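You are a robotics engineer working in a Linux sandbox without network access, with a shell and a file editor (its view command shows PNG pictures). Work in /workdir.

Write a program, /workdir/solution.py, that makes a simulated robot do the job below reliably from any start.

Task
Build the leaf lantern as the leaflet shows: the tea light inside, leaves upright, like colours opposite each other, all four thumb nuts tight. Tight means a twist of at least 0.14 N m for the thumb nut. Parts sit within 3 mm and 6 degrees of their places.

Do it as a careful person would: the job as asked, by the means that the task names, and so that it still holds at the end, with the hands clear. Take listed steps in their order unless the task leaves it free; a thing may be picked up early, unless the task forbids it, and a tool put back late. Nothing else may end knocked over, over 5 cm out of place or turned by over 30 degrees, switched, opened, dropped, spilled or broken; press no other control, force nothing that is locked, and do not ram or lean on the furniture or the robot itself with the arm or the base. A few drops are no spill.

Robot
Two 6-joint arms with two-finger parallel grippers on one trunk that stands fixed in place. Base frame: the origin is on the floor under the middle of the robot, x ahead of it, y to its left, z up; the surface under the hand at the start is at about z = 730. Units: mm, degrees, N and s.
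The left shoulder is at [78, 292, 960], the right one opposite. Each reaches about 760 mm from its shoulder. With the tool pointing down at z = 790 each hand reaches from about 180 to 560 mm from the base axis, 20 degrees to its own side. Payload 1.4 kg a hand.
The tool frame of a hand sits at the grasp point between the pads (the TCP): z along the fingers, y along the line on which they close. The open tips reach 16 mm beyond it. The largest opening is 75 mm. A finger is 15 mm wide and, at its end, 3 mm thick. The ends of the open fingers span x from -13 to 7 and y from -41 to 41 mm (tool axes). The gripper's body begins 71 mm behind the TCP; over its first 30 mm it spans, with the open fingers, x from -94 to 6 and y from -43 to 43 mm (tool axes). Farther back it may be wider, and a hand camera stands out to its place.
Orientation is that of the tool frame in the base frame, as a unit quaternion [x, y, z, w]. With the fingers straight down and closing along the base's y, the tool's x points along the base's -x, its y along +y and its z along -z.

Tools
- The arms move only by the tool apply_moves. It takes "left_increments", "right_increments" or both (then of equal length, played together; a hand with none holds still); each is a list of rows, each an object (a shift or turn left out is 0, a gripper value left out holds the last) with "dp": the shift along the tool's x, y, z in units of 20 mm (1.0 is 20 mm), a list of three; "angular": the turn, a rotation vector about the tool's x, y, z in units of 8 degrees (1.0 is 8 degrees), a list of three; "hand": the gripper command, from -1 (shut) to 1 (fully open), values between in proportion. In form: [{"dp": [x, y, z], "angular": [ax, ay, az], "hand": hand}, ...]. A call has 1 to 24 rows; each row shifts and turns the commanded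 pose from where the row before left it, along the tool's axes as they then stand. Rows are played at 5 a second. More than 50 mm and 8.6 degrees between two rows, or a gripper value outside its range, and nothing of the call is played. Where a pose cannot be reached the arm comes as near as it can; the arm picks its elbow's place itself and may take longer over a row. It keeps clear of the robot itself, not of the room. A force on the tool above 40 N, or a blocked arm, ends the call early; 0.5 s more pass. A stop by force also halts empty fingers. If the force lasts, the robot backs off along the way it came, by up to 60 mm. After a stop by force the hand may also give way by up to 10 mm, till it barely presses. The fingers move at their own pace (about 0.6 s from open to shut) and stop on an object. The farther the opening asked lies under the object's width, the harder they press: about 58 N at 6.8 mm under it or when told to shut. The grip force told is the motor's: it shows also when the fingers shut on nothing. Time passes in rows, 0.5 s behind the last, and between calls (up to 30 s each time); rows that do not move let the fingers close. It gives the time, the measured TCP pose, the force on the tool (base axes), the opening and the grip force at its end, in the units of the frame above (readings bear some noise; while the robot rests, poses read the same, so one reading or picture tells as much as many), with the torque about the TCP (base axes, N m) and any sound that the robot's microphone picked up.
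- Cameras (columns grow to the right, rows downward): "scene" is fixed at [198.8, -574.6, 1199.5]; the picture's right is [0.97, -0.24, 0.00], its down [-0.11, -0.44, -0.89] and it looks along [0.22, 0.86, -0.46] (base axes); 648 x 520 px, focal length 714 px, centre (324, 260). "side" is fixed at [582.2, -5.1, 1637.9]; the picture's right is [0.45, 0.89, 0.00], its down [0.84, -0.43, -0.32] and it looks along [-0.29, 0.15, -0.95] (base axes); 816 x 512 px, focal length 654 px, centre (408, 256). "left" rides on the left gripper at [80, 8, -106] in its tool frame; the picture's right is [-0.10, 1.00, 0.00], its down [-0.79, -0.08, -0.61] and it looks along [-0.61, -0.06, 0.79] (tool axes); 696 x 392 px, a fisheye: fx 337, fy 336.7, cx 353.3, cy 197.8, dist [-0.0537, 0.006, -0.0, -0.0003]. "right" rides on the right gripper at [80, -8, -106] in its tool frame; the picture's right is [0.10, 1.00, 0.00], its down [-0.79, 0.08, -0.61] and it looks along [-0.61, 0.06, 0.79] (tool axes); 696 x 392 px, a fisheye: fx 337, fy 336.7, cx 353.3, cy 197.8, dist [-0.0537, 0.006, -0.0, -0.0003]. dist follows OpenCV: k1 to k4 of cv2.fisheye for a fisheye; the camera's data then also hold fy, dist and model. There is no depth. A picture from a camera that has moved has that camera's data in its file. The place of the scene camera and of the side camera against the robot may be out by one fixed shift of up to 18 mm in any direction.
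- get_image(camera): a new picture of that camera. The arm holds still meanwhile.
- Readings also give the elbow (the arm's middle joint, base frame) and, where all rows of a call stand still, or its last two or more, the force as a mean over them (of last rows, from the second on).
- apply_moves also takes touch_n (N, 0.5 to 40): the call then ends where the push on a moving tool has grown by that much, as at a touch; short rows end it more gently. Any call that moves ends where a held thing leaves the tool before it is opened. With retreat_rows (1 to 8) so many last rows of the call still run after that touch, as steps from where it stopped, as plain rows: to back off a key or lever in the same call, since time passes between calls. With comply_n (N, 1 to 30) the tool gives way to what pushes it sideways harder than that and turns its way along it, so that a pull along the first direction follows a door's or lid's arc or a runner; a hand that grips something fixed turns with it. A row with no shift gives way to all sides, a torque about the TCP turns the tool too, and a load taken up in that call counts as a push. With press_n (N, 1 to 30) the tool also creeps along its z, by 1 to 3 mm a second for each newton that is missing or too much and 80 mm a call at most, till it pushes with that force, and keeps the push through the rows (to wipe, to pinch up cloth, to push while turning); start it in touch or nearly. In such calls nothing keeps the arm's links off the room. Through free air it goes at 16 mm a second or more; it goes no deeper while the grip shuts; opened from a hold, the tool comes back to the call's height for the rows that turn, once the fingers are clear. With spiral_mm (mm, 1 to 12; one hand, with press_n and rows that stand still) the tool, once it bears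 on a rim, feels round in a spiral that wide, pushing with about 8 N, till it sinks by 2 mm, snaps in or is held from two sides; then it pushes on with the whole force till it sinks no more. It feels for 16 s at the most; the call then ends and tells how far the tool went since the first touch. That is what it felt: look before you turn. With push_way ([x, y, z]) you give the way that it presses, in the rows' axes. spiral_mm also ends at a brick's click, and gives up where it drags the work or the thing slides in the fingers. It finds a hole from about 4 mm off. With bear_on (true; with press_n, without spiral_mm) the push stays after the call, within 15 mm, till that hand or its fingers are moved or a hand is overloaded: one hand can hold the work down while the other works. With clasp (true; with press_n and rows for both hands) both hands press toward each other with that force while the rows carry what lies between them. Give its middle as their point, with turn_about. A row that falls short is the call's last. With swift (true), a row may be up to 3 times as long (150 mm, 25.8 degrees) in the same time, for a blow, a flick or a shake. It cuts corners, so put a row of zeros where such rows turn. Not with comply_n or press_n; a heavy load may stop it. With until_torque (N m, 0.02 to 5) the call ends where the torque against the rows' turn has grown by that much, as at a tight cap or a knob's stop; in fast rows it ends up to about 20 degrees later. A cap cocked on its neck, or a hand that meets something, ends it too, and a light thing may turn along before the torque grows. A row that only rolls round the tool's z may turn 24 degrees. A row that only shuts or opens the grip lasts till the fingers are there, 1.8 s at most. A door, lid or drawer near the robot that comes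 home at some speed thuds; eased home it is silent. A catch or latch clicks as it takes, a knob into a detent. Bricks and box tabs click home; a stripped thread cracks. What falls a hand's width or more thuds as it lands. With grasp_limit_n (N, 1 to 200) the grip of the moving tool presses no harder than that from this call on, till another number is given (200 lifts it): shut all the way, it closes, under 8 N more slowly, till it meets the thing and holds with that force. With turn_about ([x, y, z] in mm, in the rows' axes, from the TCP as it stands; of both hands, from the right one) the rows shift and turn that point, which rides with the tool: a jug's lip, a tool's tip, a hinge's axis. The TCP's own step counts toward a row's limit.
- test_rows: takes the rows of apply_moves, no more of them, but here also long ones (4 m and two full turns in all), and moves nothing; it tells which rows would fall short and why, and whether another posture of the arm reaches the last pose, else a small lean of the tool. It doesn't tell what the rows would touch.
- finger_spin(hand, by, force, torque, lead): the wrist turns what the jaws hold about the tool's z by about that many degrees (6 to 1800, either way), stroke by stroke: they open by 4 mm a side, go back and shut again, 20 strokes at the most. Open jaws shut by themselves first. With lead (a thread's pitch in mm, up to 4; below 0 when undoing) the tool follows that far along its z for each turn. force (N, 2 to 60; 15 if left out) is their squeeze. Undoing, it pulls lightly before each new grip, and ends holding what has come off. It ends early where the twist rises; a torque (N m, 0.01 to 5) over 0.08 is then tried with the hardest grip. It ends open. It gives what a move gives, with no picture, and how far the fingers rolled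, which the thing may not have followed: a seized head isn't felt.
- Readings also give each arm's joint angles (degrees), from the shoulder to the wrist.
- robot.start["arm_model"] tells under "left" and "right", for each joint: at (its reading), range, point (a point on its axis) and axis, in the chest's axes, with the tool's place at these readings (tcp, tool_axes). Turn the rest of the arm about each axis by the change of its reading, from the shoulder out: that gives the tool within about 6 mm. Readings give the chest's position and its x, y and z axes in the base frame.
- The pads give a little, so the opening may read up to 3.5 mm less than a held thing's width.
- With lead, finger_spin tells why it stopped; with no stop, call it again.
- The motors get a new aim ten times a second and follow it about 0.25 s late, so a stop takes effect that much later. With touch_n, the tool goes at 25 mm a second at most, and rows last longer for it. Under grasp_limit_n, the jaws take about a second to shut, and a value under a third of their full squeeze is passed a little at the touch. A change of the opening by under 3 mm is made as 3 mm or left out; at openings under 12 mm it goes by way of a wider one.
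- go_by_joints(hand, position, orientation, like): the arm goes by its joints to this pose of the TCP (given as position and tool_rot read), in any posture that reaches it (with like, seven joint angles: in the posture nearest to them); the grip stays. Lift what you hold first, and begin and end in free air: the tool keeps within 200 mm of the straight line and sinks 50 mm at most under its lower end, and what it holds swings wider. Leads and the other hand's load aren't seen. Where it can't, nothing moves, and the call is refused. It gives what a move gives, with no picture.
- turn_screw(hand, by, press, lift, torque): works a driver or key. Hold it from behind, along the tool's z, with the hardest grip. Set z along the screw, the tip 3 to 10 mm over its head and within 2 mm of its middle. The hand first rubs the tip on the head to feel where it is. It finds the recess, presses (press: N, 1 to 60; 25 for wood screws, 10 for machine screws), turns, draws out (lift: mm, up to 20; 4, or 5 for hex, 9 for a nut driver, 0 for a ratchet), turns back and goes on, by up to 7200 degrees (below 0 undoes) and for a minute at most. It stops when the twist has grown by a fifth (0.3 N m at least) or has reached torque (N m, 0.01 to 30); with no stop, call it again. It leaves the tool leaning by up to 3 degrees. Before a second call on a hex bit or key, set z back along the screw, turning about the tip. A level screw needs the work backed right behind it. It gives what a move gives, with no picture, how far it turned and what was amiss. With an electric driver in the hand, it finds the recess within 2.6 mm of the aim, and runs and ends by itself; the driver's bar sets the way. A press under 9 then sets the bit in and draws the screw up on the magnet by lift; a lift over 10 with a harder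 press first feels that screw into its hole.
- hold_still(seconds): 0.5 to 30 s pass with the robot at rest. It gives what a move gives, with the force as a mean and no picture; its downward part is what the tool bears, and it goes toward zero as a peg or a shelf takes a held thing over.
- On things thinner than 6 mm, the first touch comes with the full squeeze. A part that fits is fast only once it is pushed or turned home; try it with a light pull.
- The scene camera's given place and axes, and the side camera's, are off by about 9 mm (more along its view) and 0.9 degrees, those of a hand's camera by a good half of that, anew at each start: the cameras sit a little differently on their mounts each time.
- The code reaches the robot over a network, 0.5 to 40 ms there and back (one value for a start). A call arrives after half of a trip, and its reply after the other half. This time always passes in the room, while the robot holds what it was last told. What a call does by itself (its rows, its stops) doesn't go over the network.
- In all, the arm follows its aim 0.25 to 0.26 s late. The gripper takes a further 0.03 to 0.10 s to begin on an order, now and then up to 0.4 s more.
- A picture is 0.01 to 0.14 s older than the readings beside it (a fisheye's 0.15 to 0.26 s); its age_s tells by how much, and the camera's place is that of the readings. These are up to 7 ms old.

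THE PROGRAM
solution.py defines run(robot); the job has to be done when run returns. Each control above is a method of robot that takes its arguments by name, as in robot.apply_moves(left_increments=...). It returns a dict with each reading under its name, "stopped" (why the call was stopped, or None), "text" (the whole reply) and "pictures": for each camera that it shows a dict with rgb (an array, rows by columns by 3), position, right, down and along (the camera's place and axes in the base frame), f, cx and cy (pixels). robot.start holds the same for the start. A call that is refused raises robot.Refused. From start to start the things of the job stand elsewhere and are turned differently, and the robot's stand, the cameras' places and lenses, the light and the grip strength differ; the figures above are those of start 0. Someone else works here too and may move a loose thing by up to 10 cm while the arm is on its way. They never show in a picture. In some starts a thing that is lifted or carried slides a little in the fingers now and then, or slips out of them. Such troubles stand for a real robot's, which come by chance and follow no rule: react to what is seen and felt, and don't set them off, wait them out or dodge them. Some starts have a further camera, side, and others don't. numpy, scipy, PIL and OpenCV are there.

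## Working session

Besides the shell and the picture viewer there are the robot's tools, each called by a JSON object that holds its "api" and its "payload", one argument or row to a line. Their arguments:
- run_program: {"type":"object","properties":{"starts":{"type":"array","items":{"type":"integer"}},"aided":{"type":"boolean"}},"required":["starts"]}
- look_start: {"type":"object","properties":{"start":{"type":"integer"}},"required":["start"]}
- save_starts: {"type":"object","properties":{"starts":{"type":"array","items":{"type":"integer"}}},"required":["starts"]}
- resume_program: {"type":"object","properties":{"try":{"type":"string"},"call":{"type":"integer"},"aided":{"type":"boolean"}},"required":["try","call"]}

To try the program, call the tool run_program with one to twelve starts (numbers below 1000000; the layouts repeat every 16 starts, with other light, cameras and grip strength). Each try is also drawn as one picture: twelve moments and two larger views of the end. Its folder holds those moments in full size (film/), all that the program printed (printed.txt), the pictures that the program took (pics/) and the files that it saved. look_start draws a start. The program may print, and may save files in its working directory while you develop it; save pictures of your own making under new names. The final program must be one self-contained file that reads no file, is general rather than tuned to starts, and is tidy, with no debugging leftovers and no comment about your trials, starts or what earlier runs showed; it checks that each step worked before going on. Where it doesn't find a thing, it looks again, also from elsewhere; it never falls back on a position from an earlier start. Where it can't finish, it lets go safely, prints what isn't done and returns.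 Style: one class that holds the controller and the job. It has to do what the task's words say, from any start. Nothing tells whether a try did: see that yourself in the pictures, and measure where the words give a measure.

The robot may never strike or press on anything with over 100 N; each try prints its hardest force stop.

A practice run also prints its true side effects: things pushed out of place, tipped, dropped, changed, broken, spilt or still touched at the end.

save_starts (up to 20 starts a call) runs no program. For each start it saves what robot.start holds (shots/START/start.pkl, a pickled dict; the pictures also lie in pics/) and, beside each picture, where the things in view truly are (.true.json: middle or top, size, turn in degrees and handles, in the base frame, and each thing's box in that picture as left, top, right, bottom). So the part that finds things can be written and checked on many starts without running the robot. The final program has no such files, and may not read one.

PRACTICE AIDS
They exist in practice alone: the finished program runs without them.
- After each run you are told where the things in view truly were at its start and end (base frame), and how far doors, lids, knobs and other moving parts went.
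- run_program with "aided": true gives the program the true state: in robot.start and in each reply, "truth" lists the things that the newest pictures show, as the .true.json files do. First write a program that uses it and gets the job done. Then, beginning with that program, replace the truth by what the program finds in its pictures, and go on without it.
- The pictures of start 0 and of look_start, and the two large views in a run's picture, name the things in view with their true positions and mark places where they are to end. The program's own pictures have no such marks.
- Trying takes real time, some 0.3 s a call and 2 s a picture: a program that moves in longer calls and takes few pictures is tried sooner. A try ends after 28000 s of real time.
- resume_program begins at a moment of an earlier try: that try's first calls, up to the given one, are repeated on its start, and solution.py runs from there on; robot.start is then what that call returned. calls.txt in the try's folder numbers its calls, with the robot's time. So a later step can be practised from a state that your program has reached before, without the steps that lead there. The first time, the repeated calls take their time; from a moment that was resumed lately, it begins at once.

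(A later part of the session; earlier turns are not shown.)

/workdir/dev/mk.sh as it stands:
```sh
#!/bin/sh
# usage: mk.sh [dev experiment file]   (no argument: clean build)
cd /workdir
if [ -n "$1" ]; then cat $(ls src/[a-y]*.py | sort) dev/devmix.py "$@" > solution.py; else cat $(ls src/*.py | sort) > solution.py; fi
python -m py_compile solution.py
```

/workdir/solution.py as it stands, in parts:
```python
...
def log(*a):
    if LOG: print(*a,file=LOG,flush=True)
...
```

{"api": "run_program", "payload": {
  "starts": [612,640,645,651]
}}

```text
start 612: the program ran to its end; ended at 435 s after 445 calls; force stops 0; side effects: none; picture: runs/041_start612/film.png
truly, at the start (base frame, mm): battery tea light middle [410.0, -379.0, 755.0], turned -89.0 degrees; grooved post middle [350.0, 287.0, 789.0], turned -90.0 degrees; lantern pane middle [393.0, -263.0, 788.0], turned -90.0 degrees; grooved post middle [350.0, 232.0, 789.0], turned -90.0 degrees; lantern pane middle [483.0, -263.0, 788.0], turned -90.0 degrees; grooved post middle [350.0, 177.0, 789.0], turned -90.0 degrees; lantern pane middle [528.0, -263.0, 788.0], turned -90.0 degrees; grooved post middle [350.0, 122.0, 789.0], turned -90.0 degrees; lantern pane middle [438.0, -263.0, 788.0], turned -90.0 degrees; lantern roof middle [498.0, 178.0, 749.0], turned -53.0 degrees; lantern dome middle [479.0, -161.0, 757.0], turned 86.0 degrees; thumb nut middle [358.0, -102.0, 747.0], turned -28.0 degrees; thumb nut middle [353.0, 43.0, 747.0], turned -167.0 degrees; thumb nut middle [336.0, -7.0, 746.0], turned 51.0 degrees; thumb nut middle [295.0, -113.0, 746.0], turned -90.0 degrees; lantern work board middle [400.0, -28.0, 745.0], turned -90.0 degrees
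truly, at the end (base frame, mm): battery tea light middle [455.0, -29.0, 768.0], turned -55.0 degrees; grooved post middle [506.0, 22.0, 801.0], turned -90.0 degrees; lantern pane middle [405.0, -29.0, 800.0], turned -90.0 degrees; grooved post middle [405.0, -78.0, 801.0], turned -178.0 degrees; lantern pane middle [456.0, 22.0, 800.0], turned -180.0 degrees; grooved post middle [405.0, 22.0, 801.0], turned -179.0 degrees; lantern pane middle [505.0, -29.0, 800.0], turned -90.0 degrees; grooved post middle [505.0, -78.0, 801.0], turned -179.0 degrees; lantern pane middle [456.0, -79.0, 800.0], turned 179.0 degrees; lantern roof middle [498.0, 178.0, 749.0], turned -53.0 degrees; lantern dome middle [479.0, -161.0, 757.0], turned 86.0 degrees; thumb nut middle [358.0, -102.0, 747.0], turned -28.0 degrees; thumb nut middle [353.0, 43.0, 747.0], turned -167.0 degrees; thumb nut middle [336.0, -7.0, 746.0], turned 51.0 degrees; thumb nut middle [295.0, -113.0, 746.0], turned -90.0 degrees; lantern base middle [455.0, -28.0, 803.0], turned -90.0 degrees
survey 32; light 57; clear 57; bring 57; light 57; post0 118; post3 161; post2 205; post1 256; pane3 306; pane2 346; pane1 397; pane0 445; 636 s real, 105 cpu

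start 640: the program ran to its end; ended at 516 s after 528 calls; force stops 0; side effects: none; picture: runs/041_start640/film.png
truly, at the start (base frame, mm): battery tea light middle [293.0, -74.0, 755.0], turned 100.0 degrees; grooved post middle [300.0, 437.0, 789.0], turned -90.0 degrees; lantern pane middle [343.0, -113.0, 788.0], turned -90.0 degrees; grooved post middle [300.0, 382.0, 789.0], turned -90.0 degrees; lantern pane middle [433.0, -113.0, 788.0], turned -90.0 degrees; grooved post middle [300.0, 327.0, 789.0], turned -90.0 degrees; lantern pane middle [478.0, -113.0, 788.0], turned -90.0 degrees; grooved post middle [300.0, 272.0, 789.0], turned -90.0 degrees; lantern pane middle [388.0, -113.0, 788.0], turned -90.0 degrees; lantern roof middle [422.0, 301.0, 750.0], turned 138.0 degrees; lantern dome middle [190.0, 109.0, 757.0], turned 77.0 degrees; thumb nut middle [251.0, 66.0, 746.0], turned -65.0 degrees; thumb nut middle [290.0, 24.0, 746.0], turned 5.0 degrees; thumb nut middle [288.0, 148.0, 746.0], turned 158.0 degrees; thumb nut middle [293.0, 106.0, 746.0], turned -101.0 degrees; lantern base middle [405.0, 122.0, 803.0], turned -90.0 degrees
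truly, at the end (base frame, mm): battery tea light middle [378.0, 15.0, 768.0], turned 6.0 degrees; grooved post middle [431.0, -33.0, 800.0], turned 94.0 degrees; lantern pane middle [428.0, 17.0, 800.0], turned -87.0 degrees; grooved post middle [326.0, 62.0, 802.0], turned -88.0 degrees; lantern pane middle [381.0, -35.0, 799.0], turned -177.0 degrees; grooved post middle [331.0, -38.0, 800.0], turned -176.0 degrees; lantern pane middle [328.0, 11.0, 800.0], turned -88.0 degrees; grooved post middle [425.0, 67.0, 802.0], turned -87.0 degrees; lantern pane middle [375.0, 64.0, 801.0], turned -177.0 degrees; lantern roof middle [422.0, 301.0, 750.0], turned 138.0 degrees; lantern dome middle [190.0, 109.0, 757.0], turned 77.0 degrees; thumb nut middle [251.0, 66.0, 746.0], turned -65.0 degrees; thumb nut middle [244.0, 8.0, 746.0], turned -25.0 degrees; thumb nut middle [288.0, 148.0, 746.0], turned 158.0 degrees; thumb nut middle [293.0, 106.0, 746.0], turned -101.0 degrees; lantern base middle [378.0, 14.0, 803.0], turned -87.0 degrees
survey 32; light 32; clear 71; bring 98; light 132; post3 179; post0 229; post1 278; post2 333; *drop pane0 5 pane0 381; *drop pane1 9 pane1 427; *drop pane2 13 pane2 477; *drop pane3 17 pane3 528; 770 s real, 124 cpu

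start 645: the program ran to its end; ended at 697 s after 638 calls; force stops 0; side effects: none; picture: runs/041_start645/film.png
truly, at the start (base frame, mm): battery tea light middle [331.0, -211.0, 755.0], turned -70.0 degrees; grooved post middle [450.0, 337.0, 789.0], turned -90.0 degrees; lantern pane middle [493.0, -213.0, 788.0], turned -90.0 degrees; grooved post middle [450.0, 282.0, 789.0], turned -90.0 degrees; lantern pane middle [583.0, -213.0, 788.0], turned -90.0 degrees; grooved post middle [450.0, 227.0, 789.0], turned -90.0 degrees; lantern pane middle [628.0, -213.0, 788.0], turned -90.0 degrees; grooved post middle [450.0, 172.0, 789.0], turned -90.0 degrees; lantern pane middle [538.0, -213.0, 788.0], turned -90.0 degrees; lantern roof middle [607.0, 341.0, 749.0], turned 135.0 degrees; lantern dome middle [332.0, -73.0, 757.0], turned 172.0 degrees; thumb nut middle [469.0, 130.0, 746.0], turned -121.0 degrees; thumb nut middle [470.0, -74.0, 747.0], turned -29.0 degrees; thumb nut middle [396.0, 47.0, 746.0], turned 113.0 degrees; thumb nut middle [441.0, 76.0, 746.0], turned -83.0 degrees; leaf pane middle [496.0, 508.0, 739.0], turned 0.0 degrees
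truly, at the end (base frame, mm): battery tea light middle [410.0, -40.0, 767.0], turned -54.0 degrees; grooved post middle [461.0, 10.0, 801.0], turned -93.0 degrees; lantern pane middle [459.0, -41.0, 800.0], turned -92.0 degrees; grooved post middle [457.0, -90.0, 801.0], turned -92.0 degrees; lantern pane middle [407.0, -89.0, 800.0], turned 178.0 degrees; grooved post middle [357.0, -87.0, 800.0], turned 178.0 degrees; lantern pane middle [359.0, -38.0, 799.0], turned 88.0 degrees; grooved post middle [361.0, 13.0, 800.0], turned -92.0 degrees; lantern pane middle [412.0, 11.0, 800.0], turned 178.0 degrees; lantern roof middle [607.0, 339.0, 749.0], turned 135.0 degrees; lantern dome middle [393.0, -234.0, 757.0], turned 141.0 degrees; thumb nut middle [467.0, 129.0, 746.0], turned -122.0 degrees; thumb nut middle [344.0, 67.0, 746.0], turned 33.0 degrees; thumb nut middle [409.0, 116.0, 746.0], turned 141.0 degrees; thumb nut middle [361.0, 117.0, 746.0], turned -54.0 degrees; lantern base middle [409.0, -39.0, 802.0], turned -92.0 degrees
survey 32; light 32; [!57 the thumb nut is not where it was] (nut2 <[-143.31  -32.04    0.  ] z[-0.  0.  1.] yaw -118>) clear 131; bring 165; light 196; post2 252; post3 309; post1 360; post0 404; *drop pane0 5 pane0 460; *drop pane1 9 pane1 503; *drop pane2 13 [!515 the pane slipped out of the fingers] (pane2 <[  86.32 -236.04    0.01] z[-0.07  0.    1.  ] yaw 90>) pane2 570; [!574 the right hand did not get there: out of reach] [!574 the pane lies where no hand can take it] (pane3 <[ 131.94 -233.83    0.23] z[0.03 0.   1.  ] yaw 90>) *drop pane3 17 pane3 638; 921 s real, 147 cpu

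start 651: the program ran to its end; ended at 603 s after 581 calls; force stops 0; side effects: none; picture: runs/041_start651/film.png
truly, at the start (base frame, mm): battery tea light middle [338.0, -103.0, 755.0], turned -75.0 degrees; grooved post middle [450.0, 237.0, 789.0], turned -90.0 degrees; lantern pane middle [493.0, -313.0, 788.0], turned -90.0 degrees; grooved post middle [450.0, 182.0, 789.0], turned -90.0 degrees; lantern pane middle [583.0, -313.0, 788.0], turned -90.0 degrees; grooved post middle [450.0, 127.0, 789.0], turned -90.0 degrees; lantern pane middle [628.0, -313.0, 788.0], turned -90.0 degrees; grooved post middle [450.0, 72.0, 789.0], turned -90.0 degrees; lantern pane middle [538.0, -313.0, 788.0], turned -90.0 degrees; lantern roof middle [589.0, 133.0, 749.0], turned 79.0 degrees; lantern dome middle [368.0, -420.0, 757.0], turned 42.0 degrees; thumb nut middle [535.0, 22.0, 747.0], turned 38.0 degrees; thumb nut middle [446.0, -28.0, 746.0], turned 57.0 degrees; thumb nut middle [491.0, -189.0, 746.0], turned 121.0 degrees; thumb nut middle [437.0, -128.0, 746.0], turned -28.0 degrees; lantern work board middle [500.0, -78.0, 745.0], turned -90.0 degrees
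truly, at the end (base frame, mm): battery tea light middle [403.0, -43.0, 767.0], turned -97.0 degrees; grooved post middle [460.0, -1.0, 801.0], turned -99.0 degrees; lantern pane middle [411.0, 7.0, 800.0], turned -8.0 degrees; grooved post middle [346.0, -85.0, 800.0], turned 172.0 degrees; lantern pane middle [353.0, -35.0, 799.0], turned 81.0 degrees; grooved post middle [361.0, 15.0, 800.0], turned -99.0 degrees; lantern pane middle [396.0, -93.0, 800.0], turned -9.0 degrees; grooved post middle [445.0, -100.0, 801.0], turned -98.0 degrees; lantern pane middle [452.0, -50.0, 800.0], turned 81.0 degrees; lantern roof middle [588.0, 131.0, 749.0], turned 78.0 degrees; lantern dome middle [363.0, -420.0, 757.0], turned 41.0 degrees; thumb nut middle [362.0, 129.0, 746.0], turned 38.0 degrees; thumb nut middle [375.0, -160.0, 746.0], turned -3.0 degrees; thumb nut middle [487.0, -190.0, 746.0], turned 121.0 degrees; thumb nut middle [424.0, -177.0, 746.0], turned -58.0 degrees; lantern base middle [403.0, -43.0, 802.0], turned -99.0 degrees
survey 32; light 72; clear 130; bring 175; light 175; post0 215; post3 255; post2 311; post1 353; *drop pane1 5 pane1 406; *drop pane0 9 pane0 454; *drop pane3 13 pane3 503; *drop pane2 17 [!517 the pane slipped out of the fingers] (pane2 <[  85.11 -235.39    0.3 ] z[-0.07  0.    1.  ] yaw 90>) pane2 581; 838 s real, 130 cpu
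```

```bash
cd /workdir; awk '/== MARK 570/{f=1} f{print} /== MARK 638/{exit}' runs/041_start645/log.txt | cut -c1-330 | head -60; sed -n 1,120p src/g_plan.py
```

```text
== MARK 570 pane2 t=609
>> install [pane0 pane3] seat<[-50.   0.  11.] z[0. 0. 1.] yaw 90>
<< offset pane0 [100.4    0.16  -0.24] 0.0s
>> fetch [pane3] seat<[-50.   0.  11.] z[0. 0. 1.] yaw 90>
<< plan pane3 {cost=24.25 name=pane3 hand=right grip=<[  2.26   3.74 107.24] z[-0.17 -0.29 -0.94] yaw -3> end=<[-135.51  -57.88   12.2 ] z[-0.01  0.01  1.  ] yaw 88> goal=<[-134.39  -59.13  119.76] z[ 0.01  0.16 -0.99] yaw -92>} 0.2s
<< lookout left <[-336.61    7.98  222.48] z[ 0.48 -0.13 -0.87] yaw 165> 0.1s
>> travel left <[-336.61    7.98  222.48] z[ 0.48 -0.13 -0.87] yaw 165> 75
  #571 apply_moves left 15 {} t 613.3 w 75.0 F [0.3, -1.0, 0.7] T [0.0, 0.02, 0.02]  
>> pick right pane3 <[  2.26   3.74 107.24] z[-0.17 -0.29 -0.94] yaw -3>
>> travel right <[ 122.66 -232.86  139.03] z[ 0.32 -0.17 -0.93] yaw 87> 22
  #572 apply_moves right 17 {} t 617.4 w 21.9 F [0.7, 0.5, 0.7] T [0.01, 0.0, -0.01]  
   look [('right', 573)] board 0.88 right [-2.35  1.42 -0.22 -0.18 -0.1   0.16] | pane3 0.30/68 [-1.87 -1.87 -0.06 -0.14  0.   -1.24]
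<< regain pane3 True 0.1s
   look [('right', 573)] board 0.88 right [ 0.01 -0.18 -0.09  0.02 -0.   -0.  ] | pane3 0.67/108 [ 0.68  0.88  0.05  0.38  0.03 -0.02]
  #574 apply_moves right 3 {} t 618.8 w 21.9 F [-0.6, -0.2, 0.2] T [-0.04, 0.04, -0.04]  {'right hand out of reach, approached as far as the arm can': "row 2 (row 2: the arm can't take that pose from this posture; short by 11.0 mm and 4.0 degrees)"}
>> bar right <[ 139.26 -233.66  119.99] z[ 0.18 -0.17 -0.97] yaw 88> did not get there: out of reach
!! TROUBLE 574 the right hand did not get there: out of reach
>> recover
>> back_off left
>> back_off right
>> install [pane0 pane3] seat<[-50.   0.  11.] z[0. 0. 1.] yaw 90>
<< offset pane0 [100.   0.  -0.] 0.0s
>> fetch [pane3] seat<[-50.   0.  11.] z[0. 0. 1.] yaw 90>
<< plan pane3 {cost=inf hand=None} 0.1s
>> set_aside pane3 seat<[-50.   0.  11.] z[0. 0. 1.] yaw 90>
<< plan pane3 {cost=inf hand=None} 0.1s
<< plan pane3 {cost=inf hand=None} 0.1s
<< plan pane3 {cost=inf hand=None} 0.1s
<< plan pane3 {cost=inf hand=None} 0.1s
<< plan_aside pane3 [None None] 0.4s
>> take_fallen pane3
<< plan_righting pane3 {cost=inf hand=None} 0.0s
>> lose pane3 lies where no hand can take it
!! TROUBLE 574 the pane lies where no hand can take it
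>> recover
>> back_off left
>> back_off right
>> install [pane0 pane3] seat<[-50.   0.  11.] z[0. 0. 1.] yaw 90>
>> search pane3
>> travel right <[  16.46 -236.06  165.  ] z[ 0.21 -0.   -0.98] yaw 180> 75
  #575 apply_moves right 15 {} t 623.3 w 75.0 F [2.7, 0.5, 0.8] T [-0.05, -0.01, -0.03]  
   look [('right', 576)] board 0.85 right [ 1.67 -3.55  0.51  0.27  0.46  0.21] | base 0.67/27 [ 0.39 -0.42 -0.01 -0.   -0.04  0.06]
>> travel right <[  -9.09 -113.93  165.  ] z[ 0.36 -0.3  -0.88] yaw 140> 75
  #577 apply_moves right 8 {} t 625.6 w 75.0 F [-1.0, -1.2, -1.6] T [0.05, 0.0, -0.01]  
   look [('right', 578)] board 0.79 right [-0.34 -1.26  0.94  0.17  0.2   0.12] | base 0.86/14 [ 0.24  0.01  0.   -0.01  0.05  0.21]
>> travel right <[  -9.09 -358.19  165.  ] z[ 0.36  0.3  -0.88] yaw -140> 75
  #579 apply_moves right 15 {} t 629.4 w 75.0 F [1.2, 0.1, -0.4] T [-0.01, 0.01, -0.03]  
   look [('right', 580)] board 0.78 right [ 1.44  0.23  0.01 -0.05  0.25  0.08] | base 0.96/105 [-0.39  0.62 -0.05  0.08  0.39  0.37]
>> travel left <[-96.02 261.73 201.61] z[ 0.1  -0.03 -0.99] yaw -178> 75
  #581 apply_moves left 16 {} t 633.3 w 75.0 F [-1.8, -0.4, -0.4] T [0.02, 0.0, 0.0]  
   look [('left', 582)] board 0.98 left [ 0.77 -2.57  0.04  0.22  0.12  0.4 ] | base 0.91/98 [-0.95 -0.76  0.    0.01 -0.09 -1.03]
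<< locate pane3 True 4.2s
<< offset pane0 [100.   0.  -0.] 0.0s
>> fetch [pane3] seat<[-50.   0.  11.] z[0. 0. 1.] yaw 90>
<< plan pane3 {cost=29.01 name=pane3 hand=right grip=<[  2.26   4.59 106.95] z[-0.17 -0.35 -0.92] yaw -4> end=<[-136.16  -58.1    12.42] z[0.   0.01 1.  ] yaw 88> goal=<[-134.06  -59.55  119.84] z[-0.    0.17 -0.99] yaw -92>} 0.2s
<< lookout left <[-337.33    7.43  222.43] z[ 0.48 -0.13 -0.87] yaw 165> 0.1s
>> travel left <[-337.33    7.43  222.43] z[ 0.48 -0.13 -0.87] yaw 165> 75
  #583 apply_moves left 16 {} t 641.7 w 75.0 F [0.0, -0.5, 0.1] T [0.01, 0.01, -0.01]  
>> pick right pane3 <[  2.26   4.59 106.95] z[-0.17 -0.35 -0.92] yaw -4>
>> travel right <[ 130.14 -231.26  139.26] z[ 0.33 -0.18 -0.93] yaw 87> 22

    # ------------------------------------------------------------------------ choosing how to take a part

    def strain(self, hand, goal, rise, opening, skylines):
        """How awkward it is to come down to this pose from rise mm above; infinite where that can't be done.

        An empty hand keeps some room in reserve, for the part may come to lie otherwise in the fingers than planned."""
        goals = [shifted(goal, height * Z) for height in (rise, 0)]
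        reading = self.reading_for(hand, goal, 1)
        joints = [joints_of(hand, shifted(reading, height * Z)) for height in (rise, 0)]
        margin, reserve = min(margin for _, margin in joints), 0 if self.arms[hand].load else 2
        if margin < 2 + reserve or meets_robot(reading, opening):
            return np.inf
        failures = sum(length(twist_between(goal, barred) / [1, 1, 5, 0.3, 0.3, 0.3]) < 30
                       for other, barred in self.barred if other == hand)
        roll = joints[1][0][5]
        cramped = [self.headroom(with_motor(gripper_skin(opening), roll), goals, skyline) < reserve - 1.5 for skyline in skylines]
        if cramped[0] or failures > 1:
            return np.inf
        sight = np.linspace((goals[0] @ self.arms[hand].mount)[:3, 3], place(goal, PAD), 20)
        blind = (sight[:, 2] < skylines[1](sight)).any()
        across = max(0, 40 - SIDE[hand] * reading[1, 3]) / 25
        return max(0, 30 - margin) / 4 + abs(roll) / 40 + across + 3 * sum(cramped) + 8 * blind + 8 * failures

    def skylines(self, *without, extra=()):
        return [self.skyline(margin, without, extra=extra) for margin in (1, 3, 6)]

    def seat_pose(self, seat):
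        return self.where(seat.parent) @ seat.frame

    def best_turn(self, hand, name, grip, seat, skylines, opening):
        """Strain and pose of the part for the easiest of the like ways in which it can sit in the seat, held with this grip."""
        kind, options = self.parts[name].kind, []
        lean = leaning(kind, grip) if seat.free else None
        for spin in [upright([0, 0, 0], yaw) @ lean for yaw in range(0, 360, 30)] if seat.free else kind.turns:
            frame = self.seat_pose(seat) @ spin
            strain = np.inf if seat.free and skylines[2](place(frame, kind.skin)).max() > 2 else 0.0
            for yaw in range(0, seat.sweep + 1, 30):
                if strain < np.inf:
                    strain = max(strain, self.strain(hand, frame @ upright([0, 0, 0], -yaw) @ grip, seat.hover, opening, skylines))
            options.append((strain, spin))
        return min(options, key=lambda option: option[0])

    def plan(self, name, target, limit=np.inf, grips=None):
        """The hand and the grip that best take the part to the target seat; no hand, if none does it for less than the limit."""
        part, kind, skylines = self.parts[name], self.parts[name].kind, self.skylines(name)
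        source, best = seat(np.eye(4), hover=kind.rise, parent=name), SimpleNamespace(cost=limit, hand=None)
        held = part.parent in HANDS
        for cost, grip in [(0, inverse(part.local))] if held else sorted(grips or kind.grips, key=lambda entry: entry[0]):
            for hand in [part.parent] if held else HANDS:
                if cost < best.cost:
                    first, spin = (0, np.eye(4)) if held else self.best_turn(hand, name, grip, source, skylines, kind.opening)
                    if cost + first < best.cost:
                        hold = grip if held else squared(grip)
                        second, last_spin = self.best_turn(hand, name, hold, target, skylines, kind.release)
                        if cost + first + second < best.cost:
                            end = self.seat_pose(target) @ last_spin
                            best = SimpleNamespace(cost=cost + first + second, name=name, hand=hand,
                                                   grip=spin @ grip, end=end, goal=end @ hold)
        return best

    def plan_righting(self, name, limit=np.inf):
        """How to take a part that has fallen over: from above, with the fingers slanted toward its foot as far as may be."""
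        kind, skylines, best = self.parts[name].kind, self.skylines(name), SimpleNamespace(cost=limit, hand=None)
        flips = [np.eye(4), pose(POST_HEIGHT * Z, turn(X * 180))][:1 + (name in POSTS)]
        spots = list(islice(self.free_spots(name), 20))
        holds = sorted((abs(tilt - 10) / 4 + 3 * rank + abs(yaw) + RELAYING * (abs(tilt) > CROSSWISE), waist, tilt, yaw)
                       for rank, waist in enumerate(kind.waists) for tilt in range(-175, 180, 5)
                       for yaw in ([0] if kind.small else [0, -12, 12, -22, 22]))
        for (cost, *hold), flip, spin in product(holds, flips, kind.turns):
            frame = self.where(name) @ flip @ spin
            tool = frame @ grip(*hold)
            if cost < best.cost and tool[2, 2] < -0.6 and abs(tool[2, 1]) < (0.14 if kind.small else 0.72):
                lift = max(0, 1.5 - self.headroom(gripper_skin(kind.opening), [tool], skylines[0]))
                taken = inverse(frame) @ shifted(tool, lift * Z)
                for hand in HANDS if lift < 9 and not (kind.small and fouls(kind, taken)) else ():
                    total = cost + lift / 2 + self.strain(hand, frame @ taken, kind.rise, kind.opening, skylines)
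                    endings = (self.best_turn(hand, name, taken, spot, skylines, kind.release)[0] for spot in spots)
                    if total < best.cost and any(strain < 12 for strain in endings):
                        best = SimpleNamespace(cost=total, hand=hand, frame=frame, grip=taken)
        return best

    def ease(self, name, frame, skylines):
        """The least cost of taking the part from this pose."""
        kind, source, best = self.parts[name].kind, seat(frame, hover=self.parts[name].kind.rise, parent=None), np.inf
        for cost, grip in sorted(kind.grips, key=lambda entry: entry[0]):
            for hand in HANDS:
                if cost < best:
                    best = min(best, cost + self.best_turn(hand, name, grip, source, skylines, kind.opening)[0])
        return best

    def lookout(self, hand, work):
        """A pose from which the hand can watch the lantern, across the line of sight of the other one at work there."""
        skylines, best = [self.skyline(margin) for margin in (8, 15)], (np.inf, None)
        sight = unit((work[0] @ self.arms[OTHER[hand]].mount)[:2, 2])
        for distance in (190, 220, 260):
            for bearing in SIDE[hand] * np.arange(60, 166, 15):
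                way = turn(Z * bearing) @ X
                goal = pointing(self.where("base")[:3, 3] + distance * way + (130 + 0.35 * distance) * Z, bearing + 180, 30)
                cost = distance / 15 + 12 * (way[:2] @ sight) ** 2 - 3 * (length(goal[:3, 3] - self.where(hand)[:3, 3]) < 12)
                cost += self.strain(hand, goal, 0, 75, skylines)
                if cost < best[0] and self.gaps(hand, [goal], work).min() > 36:
                    best = (cost, goal)
        return best[1]

    def plan_strokes(self, name, pinned):
        """How one hand can turn a nut in long and easy strokes; if pinned, while the other one's fingertips hold the roof down.

        A stroke is a whole number of the nut's eight flats."""
        axis, skylines, best = self.rod_axis(name, NUT_DOWN + 1.5), self.skylines(name), SimpleNamespace(cost=np.inf)
        yaws = np.arange(0, 360, 15)
        for hand in HANDS:
            pins = [(tilt / 10 + self.strain(OTHER[hand], pin, 20, 0, skylines), pin)
                    for spot in PIN_SPOTS if pinned and length(place(self.where("base"), spot) - axis[:3, 3]) > 100
                    for tilt in (10, 25, 40) for yaw in yaws[::2]
                    for pin in [self.where("base") @ pose(spot) @ grip_above(2.5, tilt, yaw)]]
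            pins = [(cost, pin) for cost, pin in pins if cost < np.inf]
            pins.append((40, self.true_pose(OTHER[hand], mirrored(OTHER[hand], *REST))))
            for tilt in (0, 10, 20, 30):
                grip = grip_above(NUT_GRIP, tilt)
```

```bash
cd /workdir; sh dev/mk.sh; diff solution.py solution_040.py; awk 'length>132' solution.py | wc -l; grep -c "open(\|pickle\|truth\|log(" solution.py; grep -n "log(" solution.py; grep -n "^class \|^def run\|print(" solution.py; cp solution.py solution_042.py; rm -rf src_042; cp -r src src_042; ls runs | grep -c "start6[5-7][0-9]"
```

```text
1100c1100
<         """Where a view shows wood, the green mat, anything dark, black, white or brass, judged against the wood."""
---
>         """Where a view shows wood, the green mat, black, white or brass, judged against the wood."""
1109d1108
<                  "dark": level < -1.2,
1253,1255c1252
<         """Fits a missing part from each pair of a bonus and a way of lying. Returns the best pair of a score and such a way.
< 
<         The frame of an upright pane mirrors the wood, so it only has to look dark."""
---
>         """Fits a missing part from each pair of a bonus and a way of lying. Returns the best pair of a score and such a way."""
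1257c1254
<         shows, self.parts[name] = [self.materials(view)["dark" if name in PANES else kind.material] for view in views], part
---
>         shows, self.parts[name] = [self.materials(view)[kind.material] for view in views], part
1284c1281
<         score, found = self.likeliest(name, views, guesses, (0.7 if name in PANES else 0.45, None))
---
>         score, found = self.likeliest(name, views, guesses, (0.45, None))
0
2
1101:        red, green, blue = np.moveaxis(2.2 * np.log(cv2.GaussianBlur(view.rgb, (0, 0), 0.7) + 4), -1, 0)
1148:            along_x, along_y = np.gradient(cv2.GaussianBlur(np.log(plan.rgb + 15), (0, 0), 0.8), axis=(0, 1))
601:class LanternBuilder:
2207:            print("The lantern is built.")
2209:            print(f"The lantern is not finished: {begun[-1]} and all after that are not done, because {trouble}.")
2215:def run(robot):
1
```

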